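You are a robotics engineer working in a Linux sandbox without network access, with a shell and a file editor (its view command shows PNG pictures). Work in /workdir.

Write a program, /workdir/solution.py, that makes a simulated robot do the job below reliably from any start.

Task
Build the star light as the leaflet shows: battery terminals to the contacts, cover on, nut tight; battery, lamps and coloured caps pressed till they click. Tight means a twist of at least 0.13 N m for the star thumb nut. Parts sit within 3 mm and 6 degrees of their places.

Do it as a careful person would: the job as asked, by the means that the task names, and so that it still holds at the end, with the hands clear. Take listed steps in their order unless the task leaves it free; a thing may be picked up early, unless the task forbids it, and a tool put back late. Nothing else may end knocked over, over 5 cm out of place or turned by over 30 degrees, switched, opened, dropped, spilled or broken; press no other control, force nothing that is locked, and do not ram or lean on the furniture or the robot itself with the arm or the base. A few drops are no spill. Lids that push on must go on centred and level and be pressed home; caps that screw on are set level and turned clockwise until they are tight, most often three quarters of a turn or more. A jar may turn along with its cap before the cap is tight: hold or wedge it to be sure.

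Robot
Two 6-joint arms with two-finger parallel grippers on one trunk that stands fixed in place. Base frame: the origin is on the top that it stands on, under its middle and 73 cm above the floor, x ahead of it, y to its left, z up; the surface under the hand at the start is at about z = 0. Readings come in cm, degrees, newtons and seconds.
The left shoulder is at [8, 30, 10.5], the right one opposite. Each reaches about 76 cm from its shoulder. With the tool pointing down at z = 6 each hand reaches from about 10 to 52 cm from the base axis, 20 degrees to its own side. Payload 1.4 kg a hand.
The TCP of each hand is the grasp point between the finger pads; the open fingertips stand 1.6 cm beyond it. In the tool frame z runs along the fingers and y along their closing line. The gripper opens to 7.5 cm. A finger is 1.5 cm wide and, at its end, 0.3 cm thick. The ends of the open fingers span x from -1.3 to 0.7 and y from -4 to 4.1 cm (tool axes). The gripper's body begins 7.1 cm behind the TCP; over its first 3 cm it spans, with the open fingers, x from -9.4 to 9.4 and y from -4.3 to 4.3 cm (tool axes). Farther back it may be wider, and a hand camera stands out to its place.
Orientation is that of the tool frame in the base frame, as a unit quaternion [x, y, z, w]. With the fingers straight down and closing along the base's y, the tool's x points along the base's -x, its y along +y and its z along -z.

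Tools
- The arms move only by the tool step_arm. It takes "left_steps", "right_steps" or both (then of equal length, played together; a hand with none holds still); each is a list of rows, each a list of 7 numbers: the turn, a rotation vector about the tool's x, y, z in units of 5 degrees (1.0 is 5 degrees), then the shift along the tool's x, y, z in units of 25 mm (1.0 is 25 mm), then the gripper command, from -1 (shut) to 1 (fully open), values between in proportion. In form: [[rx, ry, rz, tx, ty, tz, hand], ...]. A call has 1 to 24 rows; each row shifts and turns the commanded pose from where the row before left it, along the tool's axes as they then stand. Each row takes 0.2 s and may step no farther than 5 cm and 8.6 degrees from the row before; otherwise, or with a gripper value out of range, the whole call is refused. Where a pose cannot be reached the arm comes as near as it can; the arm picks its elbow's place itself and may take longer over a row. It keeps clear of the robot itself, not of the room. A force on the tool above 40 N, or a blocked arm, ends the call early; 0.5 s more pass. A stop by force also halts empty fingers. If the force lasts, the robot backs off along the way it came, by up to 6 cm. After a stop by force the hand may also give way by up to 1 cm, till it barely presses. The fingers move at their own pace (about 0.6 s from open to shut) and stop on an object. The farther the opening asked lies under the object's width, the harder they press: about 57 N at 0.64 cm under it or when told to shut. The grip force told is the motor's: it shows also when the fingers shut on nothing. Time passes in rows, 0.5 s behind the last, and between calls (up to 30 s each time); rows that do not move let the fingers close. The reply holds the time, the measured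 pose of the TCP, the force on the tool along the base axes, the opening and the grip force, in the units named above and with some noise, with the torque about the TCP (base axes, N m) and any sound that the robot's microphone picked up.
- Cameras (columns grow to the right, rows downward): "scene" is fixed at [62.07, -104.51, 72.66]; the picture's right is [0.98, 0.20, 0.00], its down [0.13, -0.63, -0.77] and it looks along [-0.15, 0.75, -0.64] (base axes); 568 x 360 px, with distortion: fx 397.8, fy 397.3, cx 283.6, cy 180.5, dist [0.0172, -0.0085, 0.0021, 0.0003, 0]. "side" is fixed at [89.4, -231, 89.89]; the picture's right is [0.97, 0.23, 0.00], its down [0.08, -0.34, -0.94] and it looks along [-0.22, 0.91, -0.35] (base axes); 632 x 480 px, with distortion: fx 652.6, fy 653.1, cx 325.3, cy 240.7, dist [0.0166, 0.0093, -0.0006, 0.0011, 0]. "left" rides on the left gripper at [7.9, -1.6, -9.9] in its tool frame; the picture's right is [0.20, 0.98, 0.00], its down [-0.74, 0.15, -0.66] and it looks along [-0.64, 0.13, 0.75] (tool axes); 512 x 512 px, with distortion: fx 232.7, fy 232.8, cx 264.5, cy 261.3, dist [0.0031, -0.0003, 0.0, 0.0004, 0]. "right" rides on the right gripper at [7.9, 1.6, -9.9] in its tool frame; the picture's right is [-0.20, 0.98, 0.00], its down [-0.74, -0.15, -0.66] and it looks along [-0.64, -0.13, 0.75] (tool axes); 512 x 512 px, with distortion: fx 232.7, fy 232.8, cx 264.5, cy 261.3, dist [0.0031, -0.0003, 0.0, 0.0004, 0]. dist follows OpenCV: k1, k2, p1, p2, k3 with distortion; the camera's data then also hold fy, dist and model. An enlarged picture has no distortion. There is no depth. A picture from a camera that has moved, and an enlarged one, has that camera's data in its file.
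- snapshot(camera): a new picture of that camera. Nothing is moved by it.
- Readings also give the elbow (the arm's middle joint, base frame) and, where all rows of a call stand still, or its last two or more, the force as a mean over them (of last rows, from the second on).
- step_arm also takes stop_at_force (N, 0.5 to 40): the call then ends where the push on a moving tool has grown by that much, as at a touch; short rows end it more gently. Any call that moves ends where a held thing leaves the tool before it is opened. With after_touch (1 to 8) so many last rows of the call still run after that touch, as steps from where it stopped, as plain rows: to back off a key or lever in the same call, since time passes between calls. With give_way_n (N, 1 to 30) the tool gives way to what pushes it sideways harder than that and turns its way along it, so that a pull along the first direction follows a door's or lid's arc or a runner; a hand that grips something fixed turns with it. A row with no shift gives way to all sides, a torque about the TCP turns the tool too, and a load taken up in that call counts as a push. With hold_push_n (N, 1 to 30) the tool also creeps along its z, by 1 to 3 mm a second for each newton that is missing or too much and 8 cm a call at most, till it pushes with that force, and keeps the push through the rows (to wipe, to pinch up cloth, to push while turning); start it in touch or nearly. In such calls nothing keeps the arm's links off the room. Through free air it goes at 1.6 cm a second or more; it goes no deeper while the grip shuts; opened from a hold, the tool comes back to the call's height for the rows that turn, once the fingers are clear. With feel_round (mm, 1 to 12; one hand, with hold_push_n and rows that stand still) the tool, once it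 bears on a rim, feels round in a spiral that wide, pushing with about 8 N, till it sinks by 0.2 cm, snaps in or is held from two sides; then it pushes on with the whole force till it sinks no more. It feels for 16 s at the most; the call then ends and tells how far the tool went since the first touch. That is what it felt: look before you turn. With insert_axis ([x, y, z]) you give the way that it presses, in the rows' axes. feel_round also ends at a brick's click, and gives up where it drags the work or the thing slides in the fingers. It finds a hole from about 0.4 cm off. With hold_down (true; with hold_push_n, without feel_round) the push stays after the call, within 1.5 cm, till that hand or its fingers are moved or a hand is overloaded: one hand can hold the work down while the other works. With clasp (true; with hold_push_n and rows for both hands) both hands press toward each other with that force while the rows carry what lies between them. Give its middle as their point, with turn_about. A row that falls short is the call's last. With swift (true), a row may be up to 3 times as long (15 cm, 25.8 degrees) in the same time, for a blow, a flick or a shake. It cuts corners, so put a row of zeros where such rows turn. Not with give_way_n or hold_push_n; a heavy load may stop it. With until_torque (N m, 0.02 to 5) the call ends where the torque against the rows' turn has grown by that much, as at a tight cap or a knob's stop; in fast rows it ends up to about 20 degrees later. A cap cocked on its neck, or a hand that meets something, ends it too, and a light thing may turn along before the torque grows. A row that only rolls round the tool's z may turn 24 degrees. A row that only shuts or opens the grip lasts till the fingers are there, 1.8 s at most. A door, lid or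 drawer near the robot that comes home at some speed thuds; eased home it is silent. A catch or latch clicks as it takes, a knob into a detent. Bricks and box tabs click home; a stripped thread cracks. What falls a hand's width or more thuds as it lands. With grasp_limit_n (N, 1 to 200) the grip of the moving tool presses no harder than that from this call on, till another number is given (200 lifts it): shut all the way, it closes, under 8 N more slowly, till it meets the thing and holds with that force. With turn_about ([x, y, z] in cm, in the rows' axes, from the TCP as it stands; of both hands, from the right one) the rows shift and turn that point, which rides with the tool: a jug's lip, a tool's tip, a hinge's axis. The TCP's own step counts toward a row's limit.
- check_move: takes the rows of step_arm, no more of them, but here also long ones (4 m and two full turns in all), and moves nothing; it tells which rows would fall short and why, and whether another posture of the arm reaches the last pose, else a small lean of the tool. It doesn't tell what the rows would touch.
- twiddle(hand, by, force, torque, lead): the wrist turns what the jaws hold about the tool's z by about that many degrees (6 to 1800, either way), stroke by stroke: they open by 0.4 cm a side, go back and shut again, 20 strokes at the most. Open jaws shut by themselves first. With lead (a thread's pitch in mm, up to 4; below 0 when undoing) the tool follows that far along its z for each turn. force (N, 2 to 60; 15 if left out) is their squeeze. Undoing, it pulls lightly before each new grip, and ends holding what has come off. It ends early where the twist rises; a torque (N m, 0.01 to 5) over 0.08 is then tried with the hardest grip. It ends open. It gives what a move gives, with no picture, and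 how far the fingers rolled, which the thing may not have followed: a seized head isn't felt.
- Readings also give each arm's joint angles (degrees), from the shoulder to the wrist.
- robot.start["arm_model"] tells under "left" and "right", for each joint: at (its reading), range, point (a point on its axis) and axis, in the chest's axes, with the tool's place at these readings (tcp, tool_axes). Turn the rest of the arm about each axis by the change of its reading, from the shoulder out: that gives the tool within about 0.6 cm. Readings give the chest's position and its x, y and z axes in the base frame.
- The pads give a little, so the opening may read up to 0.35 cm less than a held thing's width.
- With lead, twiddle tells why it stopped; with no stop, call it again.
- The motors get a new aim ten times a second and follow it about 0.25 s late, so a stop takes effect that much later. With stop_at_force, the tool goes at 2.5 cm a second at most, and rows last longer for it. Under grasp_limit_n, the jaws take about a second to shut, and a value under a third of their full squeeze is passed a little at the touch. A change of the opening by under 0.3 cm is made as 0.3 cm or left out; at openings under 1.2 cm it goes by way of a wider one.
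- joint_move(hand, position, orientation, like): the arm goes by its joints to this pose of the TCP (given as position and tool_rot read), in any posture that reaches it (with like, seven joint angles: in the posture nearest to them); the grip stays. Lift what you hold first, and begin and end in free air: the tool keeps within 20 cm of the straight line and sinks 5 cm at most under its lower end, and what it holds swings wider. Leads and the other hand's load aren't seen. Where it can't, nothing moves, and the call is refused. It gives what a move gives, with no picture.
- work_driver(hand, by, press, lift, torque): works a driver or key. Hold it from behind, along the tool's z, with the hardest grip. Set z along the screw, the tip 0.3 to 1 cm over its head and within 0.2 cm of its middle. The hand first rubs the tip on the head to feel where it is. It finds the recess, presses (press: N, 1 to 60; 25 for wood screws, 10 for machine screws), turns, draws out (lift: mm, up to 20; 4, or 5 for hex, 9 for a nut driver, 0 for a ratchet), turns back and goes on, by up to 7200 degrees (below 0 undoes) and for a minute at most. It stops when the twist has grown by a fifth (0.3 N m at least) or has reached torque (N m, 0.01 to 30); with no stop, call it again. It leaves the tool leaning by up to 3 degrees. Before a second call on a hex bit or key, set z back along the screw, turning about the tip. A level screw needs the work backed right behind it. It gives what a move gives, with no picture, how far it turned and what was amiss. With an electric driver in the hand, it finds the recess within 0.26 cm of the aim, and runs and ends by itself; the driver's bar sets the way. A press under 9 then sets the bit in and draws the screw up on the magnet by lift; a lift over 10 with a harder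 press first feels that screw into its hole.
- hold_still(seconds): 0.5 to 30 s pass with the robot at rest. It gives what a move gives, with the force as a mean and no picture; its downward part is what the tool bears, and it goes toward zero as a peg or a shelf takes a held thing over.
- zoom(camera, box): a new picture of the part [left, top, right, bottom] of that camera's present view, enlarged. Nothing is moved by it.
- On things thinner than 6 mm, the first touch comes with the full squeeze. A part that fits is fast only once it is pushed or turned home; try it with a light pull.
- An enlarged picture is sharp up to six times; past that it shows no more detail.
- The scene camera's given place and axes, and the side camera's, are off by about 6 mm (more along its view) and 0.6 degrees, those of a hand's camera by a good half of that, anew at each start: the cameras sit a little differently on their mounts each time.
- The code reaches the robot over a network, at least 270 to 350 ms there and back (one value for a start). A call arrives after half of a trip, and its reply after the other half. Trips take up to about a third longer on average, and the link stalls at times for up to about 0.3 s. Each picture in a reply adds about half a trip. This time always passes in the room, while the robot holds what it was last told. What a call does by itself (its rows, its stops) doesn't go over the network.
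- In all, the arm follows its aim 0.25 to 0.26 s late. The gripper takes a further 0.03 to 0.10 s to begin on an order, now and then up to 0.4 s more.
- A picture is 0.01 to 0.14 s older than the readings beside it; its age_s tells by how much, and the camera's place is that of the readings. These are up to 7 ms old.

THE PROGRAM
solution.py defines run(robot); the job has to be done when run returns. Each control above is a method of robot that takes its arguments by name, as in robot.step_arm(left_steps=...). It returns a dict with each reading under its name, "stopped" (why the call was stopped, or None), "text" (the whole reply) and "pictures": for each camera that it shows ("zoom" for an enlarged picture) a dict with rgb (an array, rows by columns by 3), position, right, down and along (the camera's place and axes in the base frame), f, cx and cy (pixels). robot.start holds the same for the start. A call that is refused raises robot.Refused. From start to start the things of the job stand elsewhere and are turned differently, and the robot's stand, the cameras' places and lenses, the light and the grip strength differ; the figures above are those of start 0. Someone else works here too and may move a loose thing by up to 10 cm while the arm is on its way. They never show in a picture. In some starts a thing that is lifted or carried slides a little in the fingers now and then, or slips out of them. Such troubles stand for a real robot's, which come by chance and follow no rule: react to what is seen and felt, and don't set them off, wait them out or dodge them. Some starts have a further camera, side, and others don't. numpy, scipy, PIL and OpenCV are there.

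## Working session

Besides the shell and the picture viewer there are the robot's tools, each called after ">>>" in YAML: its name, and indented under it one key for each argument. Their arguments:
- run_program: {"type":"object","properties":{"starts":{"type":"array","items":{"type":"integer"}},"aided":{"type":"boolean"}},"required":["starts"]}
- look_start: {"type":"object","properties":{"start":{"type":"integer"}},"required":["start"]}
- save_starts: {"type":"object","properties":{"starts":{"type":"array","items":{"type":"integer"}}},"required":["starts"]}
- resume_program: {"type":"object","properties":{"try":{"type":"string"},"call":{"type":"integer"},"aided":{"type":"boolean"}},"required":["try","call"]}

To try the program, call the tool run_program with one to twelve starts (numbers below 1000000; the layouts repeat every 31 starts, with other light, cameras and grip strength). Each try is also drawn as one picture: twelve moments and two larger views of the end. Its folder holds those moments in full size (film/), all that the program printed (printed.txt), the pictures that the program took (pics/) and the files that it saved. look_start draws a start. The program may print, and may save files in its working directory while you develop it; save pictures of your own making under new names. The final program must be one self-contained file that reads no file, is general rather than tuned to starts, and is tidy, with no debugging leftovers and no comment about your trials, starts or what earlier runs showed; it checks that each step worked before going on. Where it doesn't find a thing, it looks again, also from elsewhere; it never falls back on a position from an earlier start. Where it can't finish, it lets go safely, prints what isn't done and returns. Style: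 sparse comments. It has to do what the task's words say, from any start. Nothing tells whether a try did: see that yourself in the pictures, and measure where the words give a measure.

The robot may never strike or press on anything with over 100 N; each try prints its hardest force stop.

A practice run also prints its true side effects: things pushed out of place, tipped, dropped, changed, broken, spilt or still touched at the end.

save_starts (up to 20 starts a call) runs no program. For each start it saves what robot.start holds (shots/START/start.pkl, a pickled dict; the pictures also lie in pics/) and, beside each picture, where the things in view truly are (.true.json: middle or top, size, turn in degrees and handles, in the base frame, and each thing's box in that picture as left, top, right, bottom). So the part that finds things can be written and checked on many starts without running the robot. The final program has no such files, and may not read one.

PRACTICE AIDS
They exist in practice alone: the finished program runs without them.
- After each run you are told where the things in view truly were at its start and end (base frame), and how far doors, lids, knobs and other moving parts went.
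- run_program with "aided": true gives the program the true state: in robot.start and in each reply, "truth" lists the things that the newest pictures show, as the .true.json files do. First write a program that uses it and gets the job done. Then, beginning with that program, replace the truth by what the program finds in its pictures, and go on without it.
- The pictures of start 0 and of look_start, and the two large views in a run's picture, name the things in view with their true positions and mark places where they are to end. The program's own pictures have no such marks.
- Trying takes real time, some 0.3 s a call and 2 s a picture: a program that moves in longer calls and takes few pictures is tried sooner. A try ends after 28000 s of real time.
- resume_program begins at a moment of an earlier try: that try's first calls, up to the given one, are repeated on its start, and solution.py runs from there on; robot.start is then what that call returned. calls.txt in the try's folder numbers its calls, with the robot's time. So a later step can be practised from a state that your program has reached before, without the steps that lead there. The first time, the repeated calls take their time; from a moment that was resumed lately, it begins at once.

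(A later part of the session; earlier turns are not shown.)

View /workdir/view/a.png

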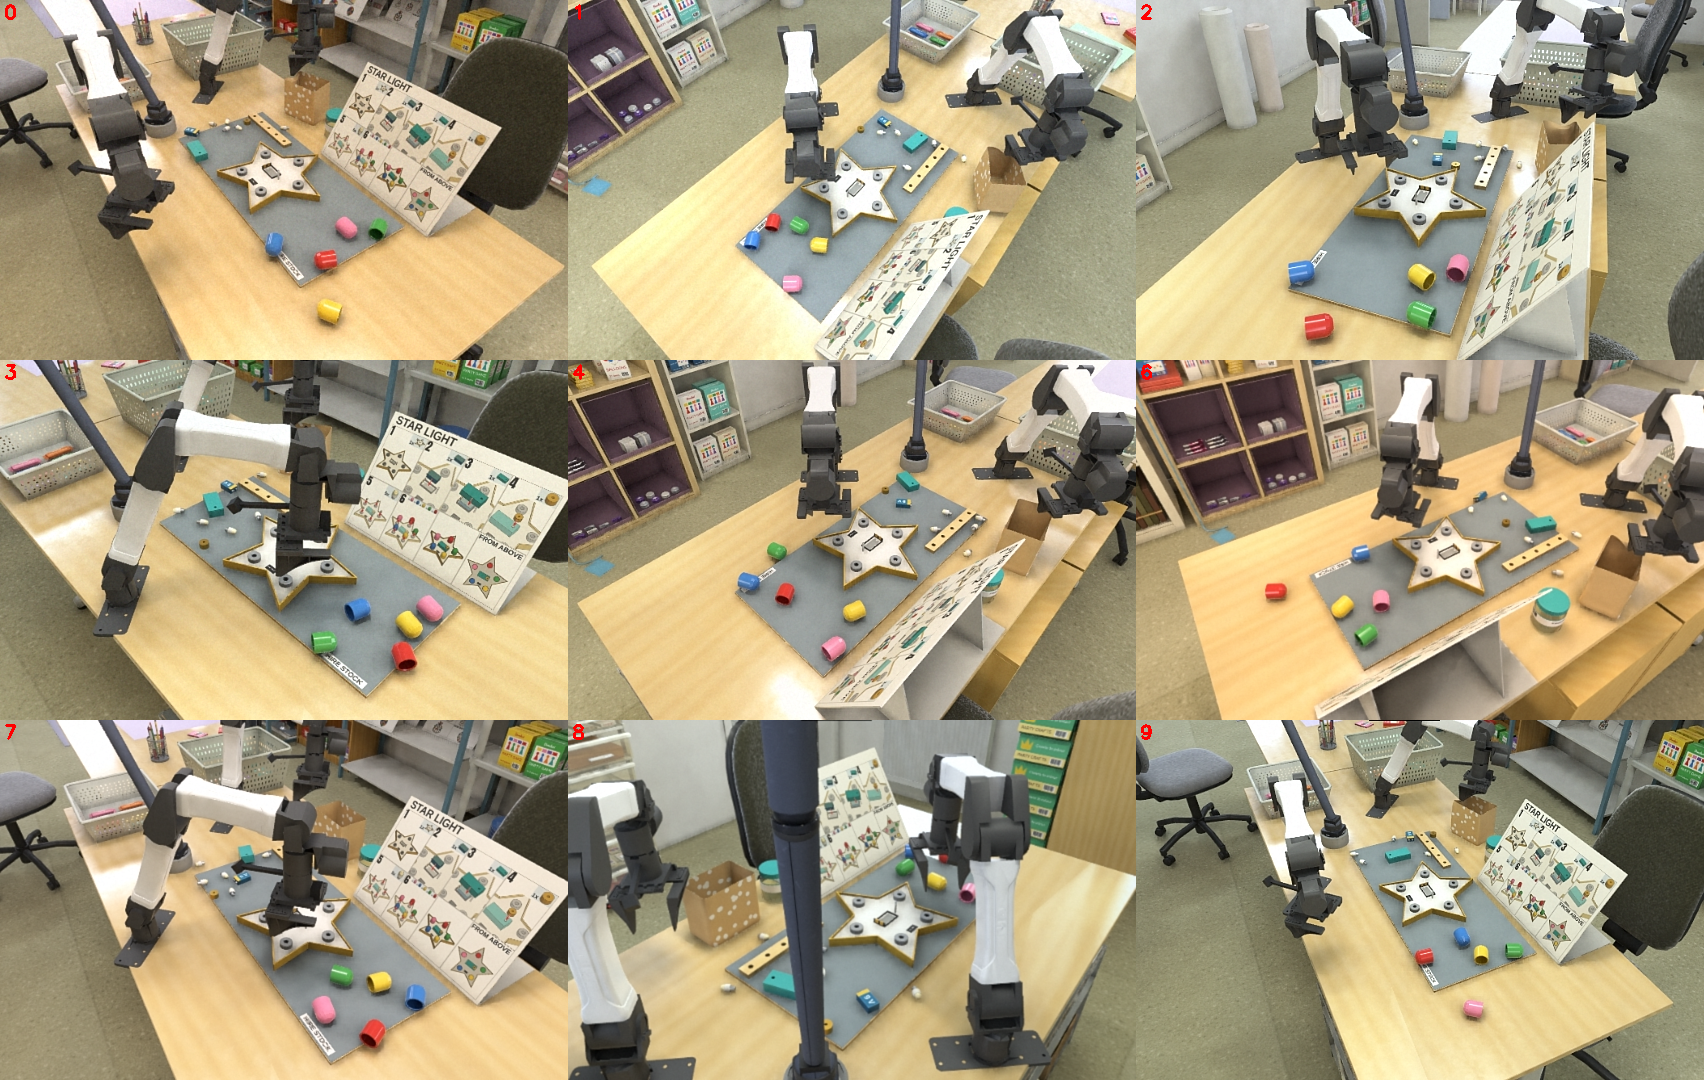

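View /workdir/view/b.png

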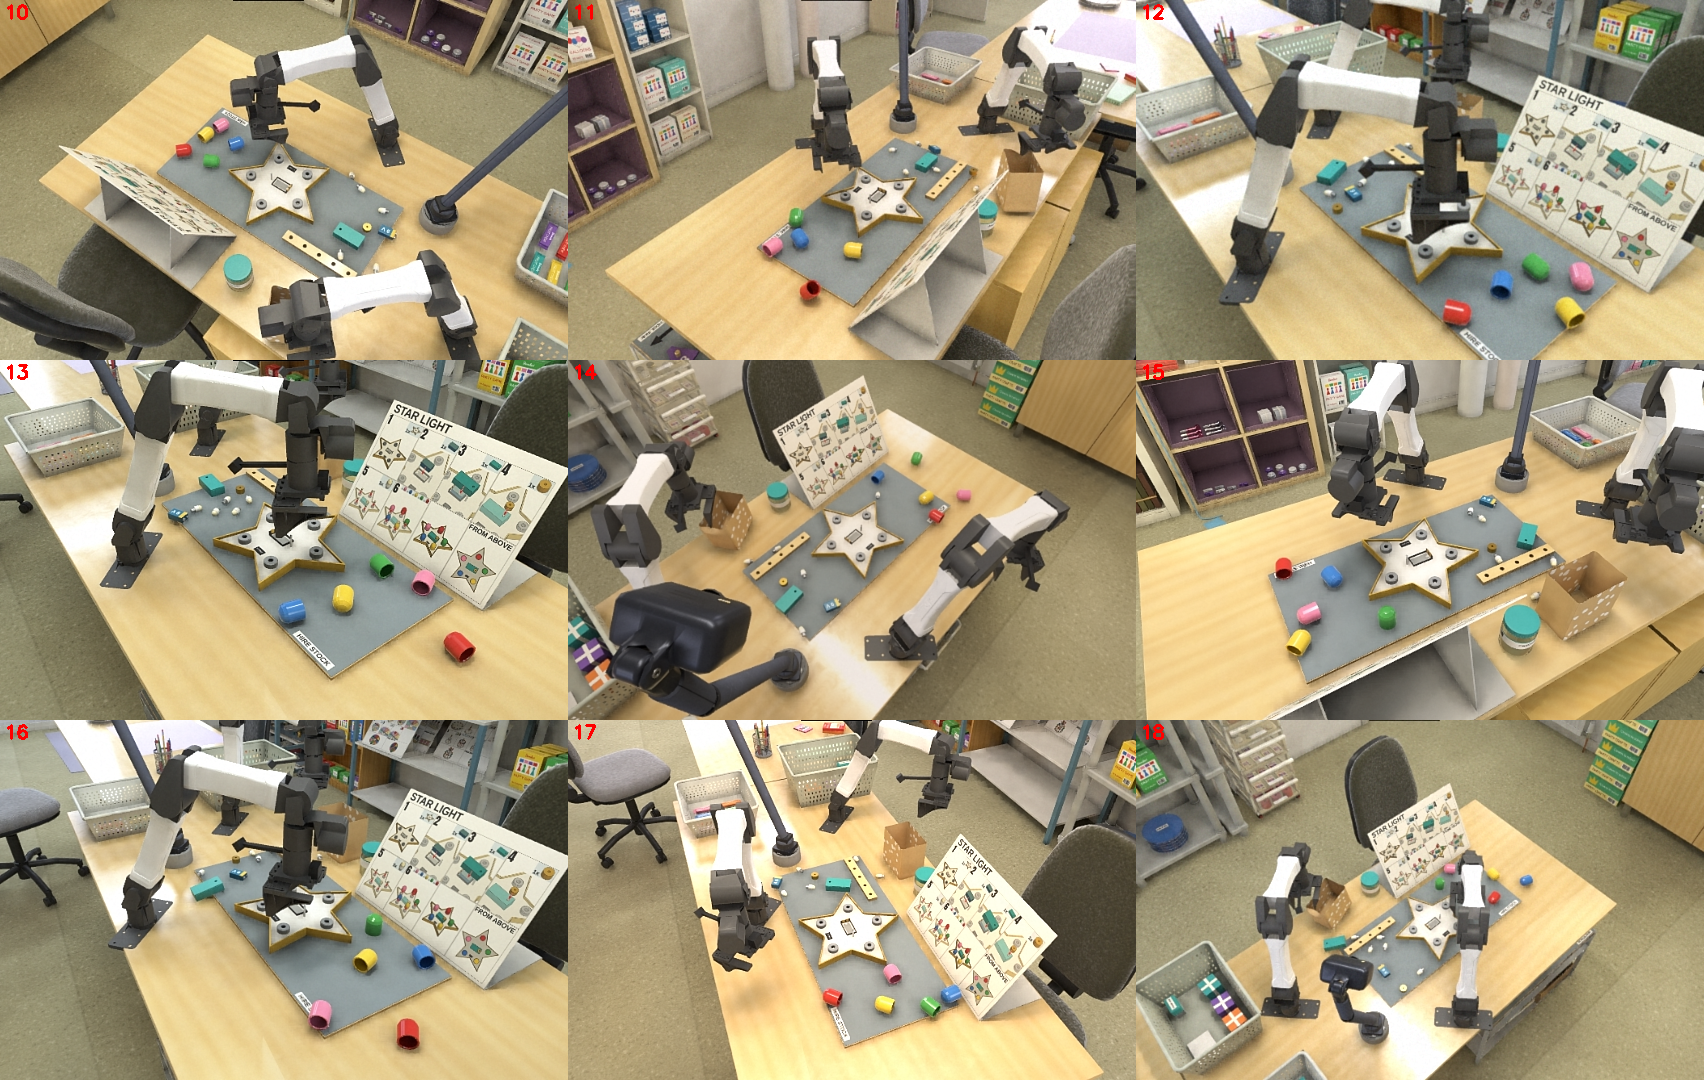

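View /workdir/view/c.png

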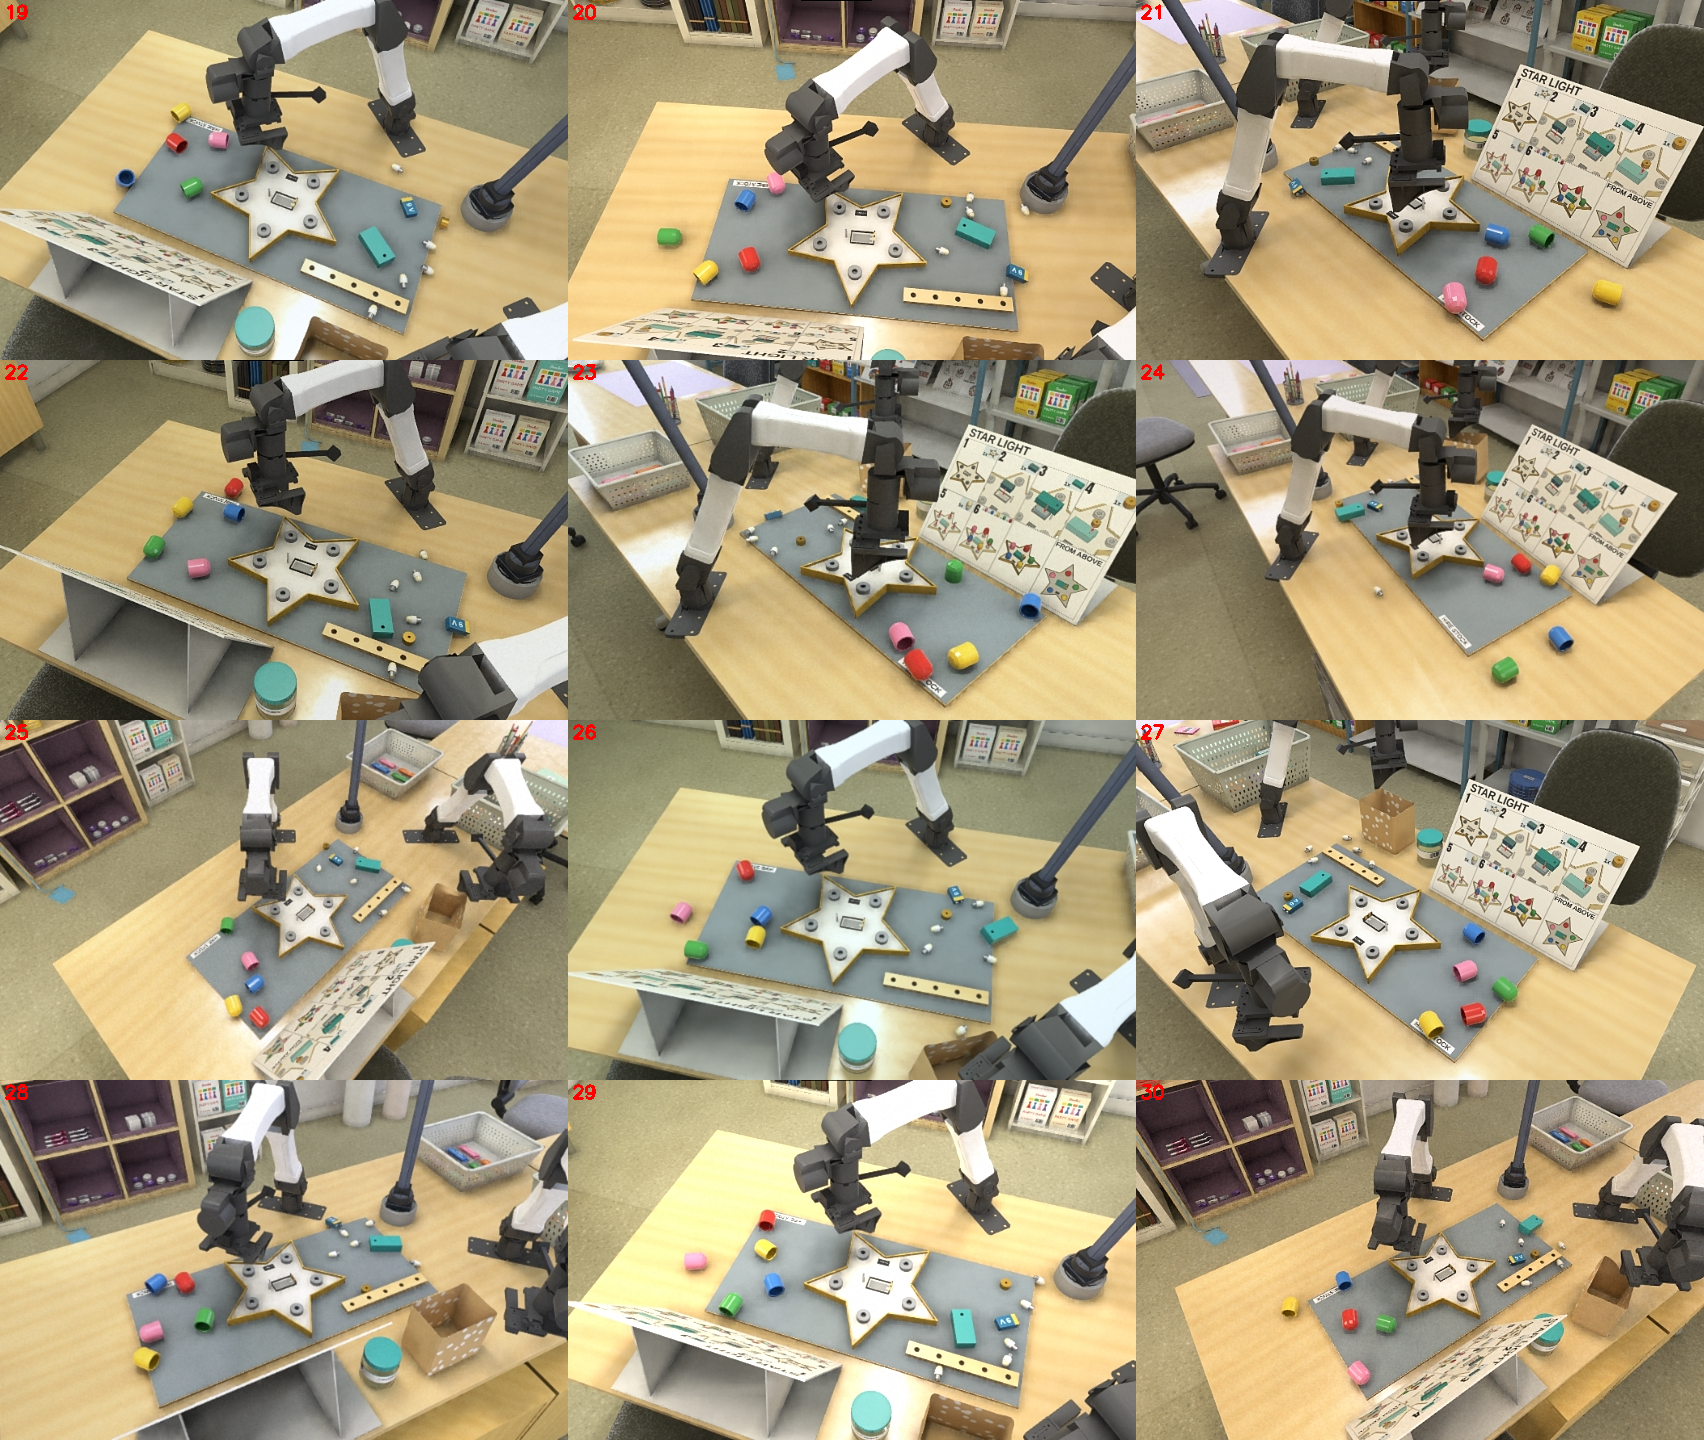

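```bash
cd /workdir; cat > tab.py <<'E'
import json,glob,pickle,numpy as np
for s in range(31):
    fs=glob.glob(f'shots/{s}/pics/*.true.json')
    if not fs: continue
    T={}
    for f in fs:
        for t in json.load(open(f))['things']:
            T[(t['name'],tuple(t['centre']))]=t
    d=pickle.load(open(f'shots/{s}/start.pkl','rb'))
    print('==',s,d['left_position'],d['right_position'],list(d['pictures']),d['pictures']['scene']['position'],d['pictures']['scene']['rgb'].shape, d['pictures']['left']['f'],d['pictures']['left']['rgb'].shape,d['chest position'])
    print('   '+'; '.join(f"{k[0].replace('push-in ','').replace(' lamp cap','').replace('star ','').replace('battery cover','cover').replace('block ','')} {k[1][0]:.0f},{k[1][1]:.0f},{k[1][2]} y{t.get('yaw',0):.0f} t{t.get('tilt')}" for k,t in sorted(T.items())))
E
python3 tab.py
cat > solution.py <<'E'
def run(robot):
    for b in ([330,55,510,240],[370,160,470,240],[345,80,425,160],[400,95,500,180],[320,115,420,200],[210,130,330,220],[245,150,305,195],[175,110,255,170],[235,100,305,150],[300,200,400,280]):
        r=robot.zoom(camera='scene',box=b)
        p=r['pictures']['zoom']
        print({k:(v if k!='rgb' else v.shape) for k,v in p.items()})
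    print(r['text'])
    print(list(r))
    print(robot.start.get('truth'))
    print([a for a in dir(robot)])
E
```

```text
== 0 [39.91, 29.66, 13.31] [19.02, -52.38, 13.23] ['scene', 'right', 'left', 'side'] [  62.07 -104.51   72.66] (360, 568, 3) 232.7 (512, 512, 3) [0.0, 0.02, 10.52]
   battery 12,-1,1.8 y172 t0; blue 48,-44,2.8 y5 t90; favour jar 58,8,4.3 y135 t0; favour jar lid 58,8,8.1 y135 t0; green 72,-34,2.8 y165 t90; kraft party bag 46,20,6.0 y0 tNone; pink 65,-36,2.8 y45 t90; lamp 16,6,0.8 y-105 t90; lamp 21,7,1.7 y-173 t90; lamp 22,3,1.7 y-26 t90; lamp 26,4,1.7 y-118 t90; lamp 41,7,1.7 y104 t90; red 60,-46,2.8 y-68 t90; cover 17,-12,2.1 y-49 t0; thumb nut 27,9,1.6 y165 t0; yellow 63,-58,1.9 y76 t90
== 1 [39.94, 29.65, 13.38] [39.97, -29.67, 13.42] ['scene', 'right', 'left', 'side'] [ 96.76 -24.94  92.13] (360, 568, 3) 232.7 (512, 512, 3) [-0.0, -0.02, 10.51]
   battery 16,-5,1.8 y-141 t0; blue 56,-47,2.8 y-100 t90; green 53,-34,2.8 y146 t90; kraft party bag 46,23,6.5 y0 tNone; pink 69,-36,2.8 y176 t90; lamp 20,-6,1.7 y-16 t90; lamp 20,-1,1.7 y-64 t90; lamp 27,10,1.7 y-99 t90; lamp 33,19,0.8 y74 t90; lamp 35,-1,1.7 y-36 t90; red 51,-42,2.8 y-103 t90; cover 26,4,2.1 y128 t0; light case 44,-17,3.3 y-45 t0; light kit board 43,-18,1.1 y-45 t0; thumb nut 18,-13,1.6 y26 t0; yellow 59,-30,2.8 y-13 t90
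== 2 [39.75, 29.68, 13.37] [39.98, -29.67, 13.51] ['scene', 'right', 'left', 'side'] [120.96 -55.56  63.6 ] (360, 568, 3) 232.7 (512, 512, 3) [0.01, 0.01, 10.48]
   battery 27,-5,1.8 y-32 t0; blue 55,-49,2.8 y169 t90; green 74,-34,2.8 y-52 t90; kraft party bag 46,20,6.0 y0 tNone; pink 67,-22,2.8 y-133 t90; lamp 14,-6,1.7 y-98 t90; lamp 24,10,1.7 y-137 t90; lamp 29,16,1.7 y-147 t90; lamp 31,5,1.7 y-7 t90; lamp 38,14,0.8 y-130 t90; red 68,-50,1.9 y-13 t90; cover 19,3,2.1 y-34 t0; light case 44,-17,3.3 y-45 t0; light kit board 43,-18,1.1 y-45 t0; thumb nut 32,-2,1.6 y29 t0; yellow 66,-30,2.8 y-68 t90
== 3 [39.97, 29.7, 12.51] [39.96, -29.66, 12.5] ['scene', 'right', 'left', 'side'] [ 41.65 -96.83  75.46] (360, 568, 3) 232.7 (512, 512, 3) [-0.0, -0.01, 10.49]
   battery 24,10,1.8 y139 t0; blue 56,-34,2.8 y118 t90; green 49,-43,2.8 y99 t90; kraft party bag 45,23,5.9 y0 tNone; pink 71,-34,2.8 y29 t90; lamp 12,-1,1.7 y-85 t90; lamp 20,-6,1.7 y-97 t90; lamp 27,-9,1.7 y-111 t90; lamp 33,18,0.8 y-96 t90; lamp 34,-2,1.7 y18 t90; red 64,-45,2.8 y-173 t90; cover 21,2,2.1 y-69 t0; light case 44,-17,3.3 y-45 t0; light kit board 43,-18,1.1 y-45 t0; thumb nut 21,-14,1.6 y-93 t0; yellow 66,-38,2.8 y27 t90
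== 4 [39.93, 29.65, 13.14] [39.93, -29.69, 13.12] ['scene', 'right', 'left', 'side'] [113.57 -24.8   76.27] (360, 568, 3) 232.7 (512, 512, 3) [-0.02, 0.01, 10.49]
   battery 24,-7,1.8 y-99 t0; blue 55,-49,2.8 y159 t90; green 44,-43,2.3 y140 t80; kraft party bag 44,21,5.9 y0 tNone; pink 73,-28,2.8 y-141 t90; lamp 28,6,1.7 y-31 t90; lamp 31,15,1.7 y-31 t90; lamp 35,12,1.7 y-126 t90; lamp 36,1,1.7 y176 t90; lamp 44,8,0.8 y-147 t90; red 58,-40,2.8 y-102 t90; cover 13,-4,2.1 y25 t0; light case 44,-17,3.3 y-45 t0; light kit board 43,-18,1.1 y-45 t0; thumb nut 17,-12,1.6 y141 t0; yellow 64,-24,2.8 y28 t90
== 6 [40.0, 29.67, 12.38] [39.99, -29.67, 12.37] ['scene', 'right', 'left', 'side'] [117.87  -8.83  79.39] (360, 568, 3) 232.7 (512, 512, 3) [-0.0, 0.0, 10.5]
   battery 13,-12,1.4 y151 t35; blue 47,-41,2.8 y32 t90; green 71,-32,2.8 y-125 t90; kraft party bag 46,23,6.2 y0 tNone; pink 61,-31,2.8 y-70 t90; lamp 13,-4,1.7 y-59 t90; lamp 21,-14,1.7 y-81 t90; lamp 25,17,0.8 y-35 t90; lamp 31,4,1.7 y-32 t90; lamp 41,12,0.8 y-175 t90; red 63,-58,1.9 y15 t90; cover 24,7,2.1 y116 t0; light case 44,-17,3.3 y-45 t0; light kit board 43,-18,1.1 y-45 t0; thumb nut 25,-3,1.6 y138 t0; yellow 66,-40,2.8 y65 t90
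== 7 [30.88, 29.65, 13.07] [39.91, -29.66, 13.12] ['scene', 'right', 'left', 'side'] [ 57.43 -94.49  74.92] (360, 568, 3) 232.7 (512, 512, 3) [0.01, -0.01, 10.51]
   battery 22,-4,1.8 y49 t0; blue 71,-35,2.8 y175 t90; green 55,-33,2.8 y83 t90; kraft party bag 46,19,5.9 y0 tNone; pink 53,-43,2.8 y29 t90; lamp 7,1,0.8 y-49 t90; lamp 12,-8,1.7 y126 t90; lamp 17,-4,1.7 y59 t90; lamp 22,-10,1.7 y30 t90; lamp 26,9,1.7 y-45 t90; red 63,-45,2.8 y158 t90; cover 20,8,2.0 y-64 t12; light case 44,-17,3.3 y-45 t0; light kit board 43,-18,1.1 y-45 t0; thumb nut 17,-13,1.6 y95 t0; yellow 63,-33,2.8 y121 t90
== 8 [30.87, 29.72, 12.78] [39.97, -29.6, 12.75] ['scene', 'right', 'left', 'side'] [-44.79  -1.8   67.56] (360, 568, 3) 232.7 (512, 512, 3) [0.0, 0.0, 10.49]
   battery 18,-10,1.8 y-155 t0; blue 73,-31,2.8 y-8 t90; green 64,-26,2.8 y-137 t90; kraft party bag 46,19,5.9 y0 tNone; pink 51,-40,2.8 y56 t90; lamp 20,-20,0.8 y98 t90; lamp 25,16,0.8 y-11 t90; lamp 26,-2,1.7 y-101 t90; lamp 34,-2,1.7 y-38 t90; lamp 40,10,0.9 y-12 t77; red 70,-39,2.8 y-131 t90; cover 23,5,2.1 y63 t0; light case 44,-17,3.3 y-45 t0; light kit board 43,-18,1.1 y-45 t0; thumb nut 12,-2,1.6 y-77 t0; yellow 56,-33,2.8 y-51 t90
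== 9 [39.9, 29.69, 12.4] [18.39, -52.61, 11.75] ['scene', 'right', 'left', 'side'] [  78.73 -126.97   99.68] (360, 568, 3) 232.7 (512, 512, 3) [0.01, -0.02, 10.52]
   battery 25,10,1.8 y120 t0; blue 58,-34,2.8 y35 t90; favour jar 58,8,4.3 y135 t0; favour jar lid 58,8,8.1 y135 t0; green 73,-34,2.8 y110 t90; kraft party bag 46,22,5.9 y0 tNone; pink 67,-55,1.9 y96 t90; lamp 11,-7,1.7 y-66 t90; lamp 16,-10,1.7 y-162 t90; lamp 20,7,1.7 y21 t90; lamp 35,2,1.7 y-72 t90; lamp 44,9,0.8 y30 t90; red 50,-44,2.8 y-53 t90; cover 26,-3,2.1 y-137 t0; thumb nut 33,15,1.6 y-49 t0; yellow 64,-38,2.8 y-164 t90
== 10 [39.98, 29.68, 13.58] [39.97, -29.7, 13.54] ['scene', 'right', 'left', 'side'] [ 53.12  56.02 122.16] (360, 568, 3) 232.7 (512, 512, 3) [-0.0, 0.0, 10.51]
   battery 15,2,1.8 y-38 t0; blue 53,-35,2.8 y-78 t90; green 61,-30,2.8 y-109 t90; kraft party bag 46,23,6.5 y0 tNone; pink 57,-44,2.8 y-60 t90; lamp 14,-5,1.7 y-113 t90; lamp 19,-13,1.7 y34 t90; lamp 20,-18,1.0 y-164 t113; lamp 21,12,0.8 y159 t90; lamp 30,7,1.7 y-13 t90; red 69,-36,2.8 y-90 t90; cover 26,2,2.1 y-45 t0; light case 44,-17,3.3 y-45 t0; light kit board 43,-18,1.1 y-45 t0; thumb nut 21,-0,1.6 y-41 t0; yellow 62,-41,2.8 y-50 t90
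== 11 [39.98, 29.65, 13.29] [40.0, -29.67, 13.25] ['scene', 'right', 'left', 'side'] [148.48 -41.12  91.28] (360, 568, 3) 232.7 (512, 512, 3) [-0.0, -0.02, 10.5]
   battery 18,7,1.5 y11 t18; blue 57,-41,2.8 y111 t90; green 48,-42,2.8 y81 t90; kraft party bag 46,23,6.5 y0 tNone; pink 58,-48,2.8 y-140 t90; lamp 13,2,0.8 y115 t90; lamp 17,-8,1.7 y6 t90; lamp 30,-6,1.7 y-73 t90; lamp 30,4,1.7 y-55 t90; lamp 40,13,0.8 y-129 t90; red 74,-40,2.3 y-9 t143; cover 26,2,2.1 y-45 t0; light case 44,-17,3.3 y-45 t0; light kit board 43,-18,1.1 y-45 t0; thumb nut 33,15,1.6 y-141 t0; yellow 63,-28,2.8 y-19 t90
== 12 [39.96, 29.67, 12.72] [39.93, -29.63, 12.69] ['scene', 'right', 'left', 'side'] [ 46.73 -96.79  71.13] (360, 568, 3) 232.7 (512, 512, 3) [0.0, 0.0, 10.5]
   battery 22,-7,1.8 y-49 t0; blue 56,-34,2.8 y170 t90; green 63,-30,2.8 y39 t90; kraft party bag 45,22,5.9 y0 tNone; pink 71,-32,2.8 y1 t90; lamp 17,-8,1.7 y-111 t90; lamp 23,7,1.7 y-137 t90; lamp 24,-3,1.7 y-22 t90; lamp 30,6,1.7 y-11 t90; lamp 33,17,0.8 y45 t90; red 48,-42,2.8 y78 t90; cover 15,1,2.1 y72 t0; light case 44,-17,3.3 y-45 t0; light kit board 43,-18,1.1 y-45 t0; thumb nut 20,-13,1.6 y-80 t0; yellow 67,-40,2.8 y-153 t90
== 13 [39.96, 29.73, 13.48] [39.97, -29.66, 13.48] ['scene', 'right', 'left', 'side'] [  53.12 -106.43   68.  ] (360, 568, 3) 232.7 (512, 512, 3) [0.01, -0.01, 10.51]
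   battery 12,-15,1.8 y160 t0; blue 44,-44,2.8 y-61 t90; green 60,-28,2.8 y-146 t90; kraft party bag 43,16,5.9 y0 tNone; pink 69,-32,2.8 y160 t90; lamp 15,-11,1.7 y-18 t90; lamp 20,-11,1.7 y-38 t90; lamp 21,-6,1.7 y10 t90; lamp 25,-10,1.7 y-45 t90; lamp 27,-5,1.7 y-6 t90; red 74,-47,1.9 y35 t90; cover 16,0,2.1 y131 t0; light case 40,-21,3.3 y-45 t0; light kit board 40,-21,1.1 y-45 t0; thumb nut 24,-0,1.6 y140 t0; yellow 53,-39,2.8 y-1 t90
== 14 [39.91, 29.65, 13.2] [21.08, -61.7, 11.46] ['scene', 'right', 'left', 'side'] [-22.4  -16.88  95.92] (360, 568, 3) 232.7 (512, 512, 3) [0.01, 0.03, 10.51]
   battery 18,-11,1.8 y114 t0; blue 69,-28,2.8 y54 t90; favour jar 58,8,4.3 y135 t0; favour jar lid 58,8,8.1 y135 t0; green 79,-43,1.9 y68 t90; kraft party bag 46,23,6.5 y0 tNone; pink 60,-58,1.9 y-2 t90; lamp 10,-3,1.7 y-64 t90; lamp 29,-2,1.7 y-71 t90; lamp 34,16,0.8 y9 t90; lamp 38,7,1.7 y-142 t90; lamp 60,-27,1.7 y-98 t90; red 50,-46,2.8 y138 t90; cover 20,2,2.1 y-39 t0; thumb nut 26,4,1.6 y88 t0; yellow 58,-44,2.8 y-141 t90
== 15 [30.84, 29.68, 12.94] [39.96, -29.62, 12.89] ['scene', 'right', 'left', 'side'] [108.78   1.32  75.94] (360, 568, 3) 232.7 (512, 512, 3) [-0.01, -0.02, 10.49]
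   battery 13,-5,1.8 y-104 t0; blue 54,-36,2.8 y145 t90; green 61,-20,3.2 y-45 t0; kraft party bag 46,19,5.9 y0 tNone; pink 65,-37,2.8 y47 t90; lamp 19,-9,1.7 y-117 t90; lamp 21,-6,1.7 y-14 t90; lamp 32,14,1.7 y-54 t90; lamp 36,1,1.7 y-25 t90; lamp 44,11,0.8 y-132 t90; red 54,-49,2.8 y-59 t90; cover 25,7,2.1 y-5 t0; light case 44,-17,3.3 y-45 t0; light kit board 43,-18,1.1 y-45 t0; thumb nut 32,-1,1.6 y-69 t0; yellow 72,-35,2.8 y-92 t90
== 16 [30.8, 29.69, 12.39] [39.99, -29.62, 12.32] ['scene', 'right', 'left', 'side'] [  63.92 -107.04   67.39] (360, 568, 3) 232.7 (512, 512, 3) [-0.01, -0.01, 10.48]
   battery 22,-5,1.8 y168 t0; blue 72,-28,2.8 y-157 t90; green 61,-20,3.2 y-45 t0; kraft party bag 46,19,5.9 y0 tNone; pink 54,-49,2.8 y-179 t90; lamp 11,-7,1.7 y-8 t90; lamp 21,8,1.7 y-129 t90; lamp 24,5,1.7 y21 t90; lamp 26,12,1.7 y32 t90; lamp 41,13,0.8 y-153 t90; red 70,-48,1.9 y4 t90; cover 17,-14,1.9 y43 t11; light case 44,-17,3.3 y-45 t0; light kit board 43,-18,1.1 y-45 t0; thumb nut 18,3,1.6 y-168 t0; yellow 61,-32,2.8 y155 t90
== 17 [39.89, 29.71, 13.4] [15.95, -53.6, 13.46] ['scene', 'right', 'left', 'side'] [  74.65 -113.03  106.77] (360, 568, 3) 232.7 (512, 512, 3) [0.01, 0.01, 10.5]
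   battery 4,-14,1.8 y-78 t0; blue 69,-36,2.8 y-40 t90; favour jar 51,1,4.3 y135 t0; favour jar lid 51,1,8.1 y135 t0; green 65,-42,2.8 y-113 t90; kraft party bag 39,12,5.9 y0 tNone; pink 52,-36,2.8 y-135 t90; lamp 8,-6,1.7 y-104 t90; lamp 9,-18,1.7 y60 t90; lamp 16,-12,1.7 y-74 t90; lamp 24,8,1.7 y52 t90; lamp 34,3,0.8 y-65 t90; red 41,-49,2.8 y-91 t90; cover 24,-8,2.1 y-162 t0; thumb nut 14,-6,1.6 y-164 t0; yellow 54,-46,2.8 y-89 t90
== 18 [39.99, 29.68, 12.95] [39.97, -29.68, 12.92] ['scene', 'right', 'left', 'side'] [-55.83 -19.11 159.5 ] (360, 568, 3) 232.7 (512, 512, 3) [0.0, 0.0, 10.51]
   battery 21,-1,1.8 y-138 t0; blue 66,-54,1.9 y29 t90; green 61,-20,3.2 y-45 t0; kraft party bag 45,22,6.9 y0 tNone; pink 69,-23,2.8 y179 t90; lamp 22,-14,1.7 y180 t90; lamp 30,5,1.7 y-126 t90; lamp 31,-0,1.7 y-66 t90; lamp 35,11,1.7 y114 t90; lamp 35,2,1.7 y87 t90; red 55,-41,2.8 y-123 t90; cover 32,18,1.8 y105 t9; light case 44,-17,3.3 y-45 t0; light kit board 43,-18,1.1 y-45 t0; thumb nut 15,-9,1.6 y-99 t0; yellow 67,-42,2.8 y-50 t90
== 19 [30.83, 29.66, 12.48] [39.72, -29.68, 12.61] ['scene', 'right', 'left', 'side'] [62.45 33.3  93.8 ] (360, 568, 3) 232.7 (512, 512, 3) [-0.0, 0.01, 10.51]
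   battery 16,-7,1.8 y80 t0; blue 74,-37,2.3 y3 t143; green 60,-29,2.8 y-79 t90; kraft party bag 46,19,5.9 y0 tNone; pink 51,-40,2.8 y61 t90; lamp 13,-18,0.8 y-151 t90; lamp 16,3,1.7 y-142 t90; lamp 20,8,1.1 y127 t118; lamp 26,8,1.7 y-23 t90; lamp 35,12,1.7 y-49 t90; red 61,-43,2.8 y28 t90; cover 27,-0,2.1 y95 t0; light case 44,-17,3.3 y-45 t0; light kit board 43,-18,1.1 y-45 t0; thumb nut 10,-0,1.1 y45 t90; yellow 57,-52,2.8 y-64 t90
== 20 [39.91, 29.7, 12.5] [39.97, -29.68, 12.26] ['scene', 'right', 'left', 'side'] [77.18 22.64 96.91] (360, 568, 3) 232.7 (512, 512, 3) [0.01, 0.0, 10.49]
   battery 21,10,1.5 y-57 t16; blue 56,-43,2.8 y-61 t90; green 75,-46,1.9 y48 t90; kraft party bag 43,21,5.9 y0 tNone; pink 48,-42,2.8 y161 t90; lamp 6,0,0.8 y156 t90; lamp 14,-10,1.7 y-61 t90; lamp 18,-7,1.7 y-22 t90; lamp 27,10,1.7 y-55 t90; lamp 30,-4,1.7 y28 t90; red 64,-29,2.8 y166 t90; cover 21,-3,2.1 y-69 t0; light case 44,-17,3.3 y-45 t0; light kit board 43,-18,1.1 y-45 t0; thumb nut 20,-13,1.6 y-132 t0; yellow 73,-33,2.8 y-81 t90
== 21 [39.93, 29.67, 13.34] [39.93, -29.68, 13.3] ['scene', 'right', 'left', 'side'] [  48.27 -104.09   68.39] (360, 568, 3) 232.7 (512, 512, 3) [0.0, 0.0, 10.49]
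   battery 14,-12,1.4 y121 t26; blue 60,-29,2.8 y66 t90; green 69,-28,2.8 y-134 t90; kraft party bag 46,23,6.5 y0 tNone; pink 51,-46,2.8 y8 t90; lamp 20,6,1.7 y-34 t90; lamp 24,5,1.7 y-107 t90; lamp 25,9,1.7 y-59 t90; lamp 29,0,1.7 y-39 t90; lamp 35,16,0.8 y-16 t90; red 57,-39,2.8 y-11 t90; cover 23,-8,2.1 y-172 t0; light case 44,-17,3.3 y-45 t0; light kit board 43,-18,1.1 y-45 t0; thumb nut 15,-0,1.6 y-75 t0; yellow 79,-42,1.9 y69 t90
== 22 [40.01, 29.71, 12.4] [39.97, -29.68, 12.37] ['scene', 'right', 'left', 'side'] [69.1  44.02 81.86] (360, 568, 3) 232.7 (512, 512, 3) [0.01, -0.02, 10.5]
   battery 18,6,1.6 y-28 t19; blue 51,-40,2.8 y43 t90; green 72,-35,2.8 y144 t90; kraft party bag 45,22,5.9 y0 tNone; pink 63,-26,2.8 y-100 t90; lamp 14,-13,0.8 y-157 t77; lamp 19,-8,1.7 y-9 t90; lamp 25,-7,1.7 y-51 t90; lamp 26,2,1.7 y-117 t90; lamp 36,10,1.7 y-32 t90; red 49,-49,1.9 y135 t90; cover 32,-0,2.1 y68 t0; light case 44,-17,3.3 y-45 t0; light kit board 43,-18,1.1 y-45 t0; thumb nut 29,6,1.6 y8 t0; yellow 63,-46,2.8 y130 t90
== 23 [39.98, 29.67, 12.67] [39.92, -29.64, 12.66] ['scene', 'right', 'left', 'side'] [  43.22 -100.98   66.72] (360, 568, 3) 232.7 (512, 512, 3) [0.0, 0.01, 10.51]
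   battery 15,4,1.5 y-150 t26; blue 75,-29,2.8 y159 t90; green 61,-20,3.2 y-45 t0; kraft party bag 45,23,6.5 y0 tNone; pink 49,-40,2.8 y-160 t90; lamp 11,-5,1.7 y-27 t90; lamp 12,-9,1.7 y-64 t90; lamp 19,-14,1.7 y-3 t90; lamp 32,-3,1.7 y18 t90; lamp 34,1,1.7 y-36 t90; red 52,-47,2.8 y26 t90; cover 40,10,1.9 y-26 t13; light case 44,-17,3.3 y-45 t0; light kit board 43,-18,1.1 y-45 t0; thumb nut 25,-9,1.6 y64 t0; yellow 60,-44,2.8 y-59 t90
== 24 [40.01, 29.66, 13.31] [39.98, -29.67, 13.29] ['scene', 'right', 'left', 'side'] [  56.33 -104.68   72.83] (360, 568, 3) 232.7 (512, 512, 3) [-0.0, 0.01, 10.51]
   battery 22,-6,1.8 y156 t0; blue 74,-45,1.9 y33 t90; green 63,-56,1.9 y133 t90; kraft party bag 46,23,6.7 y0 tNone; pink 60,-29,2.8 y75 t90; lamp 19,2,1.7 y-59 t90; lamp 23,9,1.7 y-130 t90; lamp 33,-39,0.8 y-129 t90; lamp 33,12,1.7 y68 t90; lamp 42,6,1.7 y104 t90; red 66,-24,2.8 y36 t90; cover 15,-11,2.1 y39 t0; light case 44,-17,3.3 y-45 t0; light kit board 43,-18,1.1 y-45 t0; thumb nut 10,-7,1.6 y130 t0; yellow 73,-27,2.8 y-25 t90
== 25 [39.95, 29.68, 13.54] [39.9, -29.65, 13.57] ['scene', 'right', 'left', 'side'] [100.69 -23.69  92.83] (360, 568, 3) 232.7 (512, 512, 3) [-0.01, -0.0, 10.48]
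   battery 19,-6,1.8 y47 t0; blue 65,-32,2.8 y-138 t90; green 46,-41,2.8 y-92 t90; kraft party bag 46,21,5.9 y0 tNone; pink 58,-34,2.8 y-58 t90; lamp 15,1,1.7 y-119 t90; lamp 23,-12,1.7 y-88 t90; lamp 28,-1,1.7 y-151 t90; lamp 32,15,1.7 y-29 t90; lamp 41,6,1.7 y-158 t90; red 74,-30,2.8 y134 t90; cover 22,4,2.1 y-105 t0; light case 44,-17,3.3 y-45 t0; light kit board 43,-18,1.1 y-45 t0; thumb nut 13,-9,1.6 y10 t0; yellow 71,-37,2.8 y112 t90
== 26 [39.99, 29.65, 13.37] [39.91, -29.62, 13.35] ['scene', 'right', 'left', 'side'] [75.36 31.9  90.72] (360, 568, 3) 232.7 (512, 512, 3) [-0.01, 0.0, 10.51]
   battery 15,-11,1.8 y-107 t0; blue 59,-31,2.8 y-65 t90; green 75,-31,2.8 y-132 t90; kraft party bag 46,23,6.7 y0 tNone; pink 74,-44,1.9 y127 t90; lamp 12,-6,1.7 y95 t90; lamp 21,7,1.7 y36 t90; lamp 26,-6,1.7 y1 t90; lamp 31,-3,1.7 y-81 t90; lamp 37,16,0.8 y-91 t90; red 56,-46,2.8 y172 t90; cover 14,2,1.9 y-4 t10; light case 44,-17,3.3 y-45 t0; light kit board 43,-18,1.1 y-45 t0; thumb nut 21,-8,1.6 y-5 t0; yellow 62,-27,2.8 y-44 t90
== 27 [39.92, 29.73, 13.35] [18.99, -52.38, 13.25] ['scene', 'right', 'left', 'side'] [ 41.66 -93.45  79.33] (360, 568, 3) 232.7 (512, 512, 3) [0.0, -0.0, 10.49]
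   battery 18,-13,1.8 y46 t0; blue 61,-26,2.8 y-144 t90; favour jar 54,5,4.3 y135 t0; favour jar lid 54,5,8.1 y135 t0; green 65,-43,2.8 y35 t90; kraft party bag 43,16,5.9 y0 tNone; pink 58,-37,2.8 y111 t90; lamp 19,12,0.8 y-33 t90; lamp 21,5,1.7 y-67 t90; lamp 30,17,0.8 y-110 t90; lamp 33,10,0.8 y58 t90; lamp 38,2,1.7 y179 t90; red 58,-48,2.8 y101 t90; cover 23,-5,2.1 y50 t0; thumb nut 16,-9,1.6 y45 t0; yellow 49,-49,2.8 y-157 t90
== 28 [39.95, 29.68, 12.48] [39.89, -29.65, 12.44] ['scene', 'right', 'left', 'side'] [107.23   3.78  81.84] (360, 568, 3) 232.7 (512, 512, 3) [0.0, -0.01, 10.49]
   battery 11,-16,1.5 y-127 t17; blue 48,-50,2.8 y-110 t90; green 54,-34,2.8 y-76 t90; kraft party bag 43,16,5.9 y0 tNone; pink 61,-43,2.8 y44 t90; lamp 8,-6,1.7 y50 t90; lamp 14,-12,1.7 y-35 t90; lamp 18,-8,1.7 y45 t90; lamp 19,8,1.0 y-175 t116; lamp 24,-13,1.7 y37 t90; red 46,-43,2.8 y141 t90; cover 15,-1,2.1 y-71 t0; light case 40,-21,3.3 y-45 t0; light kit board 40,-21,1.1 y-45 t0; thumb nut 33,-2,1.6 y19 t0; yellow 67,-41,2.8 y-5 t90
== 29 [30.83, 29.72, 12.9] [39.98, -29.61, 12.91] ['scene', 'right', 'left', 'side'] [73.65 33.3  92.43] (360, 568, 3) 232.7 (512, 512, 3) [-0.0, -0.0, 10.51]
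   battery 22,2,1.8 y-13 t0; blue 63,-29,2.8 y-4 t90; green 73,-28,2.8 y-50 t90; kraft party bag 46,19,5.9 y0 tNone; pink 76,-43,1.9 y68 t90; lamp 8,-4,1.0 y180 t117; lamp 15,1,1.7 y-156 t90; lamp 24,7,1.7 y15 t90; lamp 27,9,1.7 y-61 t90; lamp 41,5,1.7 y-42 t90; red 57,-48,2.8 y-29 t90; cover 31,-1,2.1 y-116 t0; light case 44,-17,3.3 y-45 t0; light kit board 43,-18,1.1 y-45 t0; thumb nut 16,-6,1.6 y-131 t0; yellow 61,-39,2.8 y24 t90
== 30 [39.9, 29.65, 12.54] [39.99, -29.66, 12.5] ['scene', 'right', 'left', 'side'] [107.22 -13.18  87.59] (360, 568, 3) 232.7 (512, 512, 3) [0.01, -0.01, 10.48]
   battery 33,2,1.8 y119 t0; blue 49,-45,2.8 y-58 t90; green 60,-30,2.8 y172 t90; kraft party bag 45,23,5.9 y0 tNone; pink 74,-33,2.8 y146 t90; lamp 18,-3,1.7 y-98 t90; lamp 24,15,0.8 y130 t90; lamp 26,3,1.7 y-85 t90; lamp 32,14,1.7 y-65 t90; lamp 40,5,1.7 y-167 t90; red 61,-39,2.8 y111 t90; cover 18,6,2.0 y145 t11; light case 44,-17,3.3 y-45 t0; light kit board 43,-18,1.1 y-45 t0; thumb nut 29,7,1.6 y-58 t0; yellow 59,-56,1.9 y102 t90
```

>>> run_program:
  starts: [0]
  aided: true

```text
start 0: the program ran to its end; ended at 5 s after 10 calls; force stops 0; side effects: desk bag is still touched; picture: runs/003_start0/film.png
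truly, at the start (base frame, cm): star battery cover middle [17.3, -11.6, 2.1], turned -49.0 degrees; block battery middle [11.7, -1.4, 1.8], turned 172.0 degrees; star thumb nut middle [27.4, 8.8, 1.6], turned 165.0 degrees; push-in lamp middle [25.6, 4.4, 1.7], turned -118.0 degrees; red lamp cap middle [60.3, -46.2, 2.8], turned -68.0 degrees; push-in lamp middle [20.9, 7.4, 1.7], turned -173.0 degrees; green lamp cap middle [72.0, -33.8, 2.8], turned 165.0 degrees; push-in lamp middle [15.9, 6.1, 0.8], turned -105.0 degrees; yellow lamp cap middle [62.6, -58.0, 1.9], turned 76.0 degrees; push-in lamp middle [21.9, 2.8, 1.7], turned -26.0 degrees; blue lamp cap middle [48.4, -44.5, 2.8], turned 5.0 degrees; push-in lamp middle [40.8, 7.4, 1.7], turned 104.0 degrees; pink lamp cap middle [64.6, -35.6, 2.8], turned 45.0 degrees; kraft party bag middle [46.0, 20.3, 6.0]; favour jar lid middle [57.6, 8.1, 8.1], turned 135.0 degrees; favour jar middle [57.6, 8.1, 4.3], turned 135.0 degrees
truly, at the end (base frame, cm): star battery cover middle [17.3, -11.6, 2.1], turned -49.0 degrees; block battery middle [11.7, -1.4, 1.8], turned 172.0 degrees; star thumb nut middle [27.4, 8.8, 1.6], turned 165.0 degrees; push-in lamp middle [25.6, 4.4, 1.7], turned -118.0 degrees; red lamp cap middle [60.3, -46.2, 2.8], turned -68.0 degrees; push-in lamp middle [20.9, 7.4, 1.7], turned -173.0 degrees; green lamp cap middle [72.0, -33.8, 2.8], turned 165.0 degrees; push-in lamp middle [15.9, 6.1, 0.8], turned -105.0 degrees; yellow lamp cap middle [62.6, -58.0, 1.9], turned 76.0 degrees; push-in lamp middle [21.9, 2.8, 1.7], turned -26.0 degrees; blue lamp cap middle [48.4, -44.5, 2.8], turned 5.0 degrees; push-in lamp middle [40.8, 7.4, 1.7], turned 104.0 degrees; pink lamp cap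 middle [64.6, -35.6, 2.8], turned 45.0 degrees; kraft party bag middle [46.0, 20.3, 6.0]; favour jar lid middle [57.6, 8.1, 8.1], turned 135.0 degrees; favour jar middle [57.6, 8.1, 4.3], turned 135.0 degrees
 'foot_top_z': [0.9, 3.2]}, {'name': 'block battery', 'centre': [11.7, -1.4, 1.8], 'size': [4.8, 2.6, 1.7], 'yaw': 172.0, 'tilt': 0, 'foot_top_z': [0.9, 2.6]}, {'name': 'star thumb nut', 'centre': [27.4, 8.8, 1.6], 'size': [2.4, 2.4, 1.4], 'yaw': 165.0, 'tilt': 0, 'foot_top_z': [0.9, 2.3]}, {'name': 'push-in lamp', 'centre': [25.6, 4.4, 1.7], 'size': [1.6, 1.6, 3.0], 'yaw': -118.0, 'tilt': 90, 'foot_top_z': [0.7, 2.6]}, {'name': 'red lamp cap', 'centre': [60.3, -46.2, 2.8], 'size': [3.9, 3.7, 4.6], 'yaw': -68.0, 'tilt': 90, 'foot_top_z': [0.9, 4.6]}, {'name': 'push-in lamp', 'centre': [20.9, 7.4, 1.7], 'size': [1.6, 1.6, 3.0], 'yaw': -173.0, 'tilt': 90, 'foot_top_z': [0.7, 2.6]}, {'name': 'green lamp cap', 'centre': [72.0, -33.8, 2.8], 'size': [3.9, 3.7, 4.6], 'yaw': 165.0, 'tilt': 90, 'foot_top_z': [0.9, 4.6]}, {'name': 'push-in lamp', 'centre': [15.9, 6.1, 0.8], 'size': [1.6, 1.6, 3.0], 'yaw': -105.0, 'tilt': 90, 'foot_top_z': [-0.3, 1.9]}, {'name': 'yellow lamp cap', 'centre': [62.6, -58.0, 1.9], 'size': [3.9, 3.7, 4.6], 'yaw': 76.0, 'tilt': 90, 'foot_top_z': [-0.8, 4.5]}, {'name': 'push-in lamp', 'centre': [21.9, 2.8, 1.7], 'size': [1.6, 1.6, 3.0], 'yaw': -26.0, 'tilt': 90, 'foot_top_z': [0.7, 2.6]}, {'name': 'blue lamp cap', 'centre': [48.4, -44.5, 2.8], 'size': [3.9, 3.7, 4.6], 'yaw': 5.0, 'tilt': 90, 'foot_top_z': [0.9, 4.6]}, {'name': 'push-in lamp', 'centre': [40.8, 7.4, 1.7], 'size': [1.6, 1.6, 3.0], 'yaw': 104.0, 'tilt': 90, 'foot_top_z': [0.7, 2.6]}, {'name': 'pink lamp cap', 'centre': [64.6, -35.6, 2.8], 'size': [3.9, 3.7, 4.6], 'yaw': 45.0, 'tilt': 90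, 'foot_top_z': [0.9, 4.6]}, {'name': 'kraft party bag', 'centre': [46.0, 20.3, 6.0], 'corners': [[42.2, 27.4, 9.8], [38.3, 20.0, 6.6], [49.3, 13.1, 13.2], [53.9, 20.9, 0.6]], 'top_z': 13.5}, {'name': 'favour jar lid', 'centre': [57.6, 8.1, 8.1], 'size': [7.1, 7.1, 1.4], 'yaw': 135.0, 'tilt': 0, 'foot_top_z': [7.4, 8.8]}, {'name': 'favour jar', 'centre': [57.6, 8.1, 4.3], 'size': [7.2, 7.1, 8.5], 'yaw': 135.0, 'tilt': 0, 'foot_top_z': [0.0, 8.5]}]
['Refused', '__class__', '__delattr__', '__dict__', '__dir__', '__doc__', '__eq__', '__firstlineno__', '__format__', '__ge__', '__getattr__', '__getattribute__', '__getstate__', '__gt__', '__hash__', '__init__', '__init_subclass__', '__le__', '__lt__', '__module__', '__ne__', '__new__', '__reduce__', '__reduce_ex__', '__repr__', '__setattr__', '__sizeof__', '__static_attributes__', '__str__', '__subclasshook__', '__weakref__', '_answer', '_n', 'start']
```

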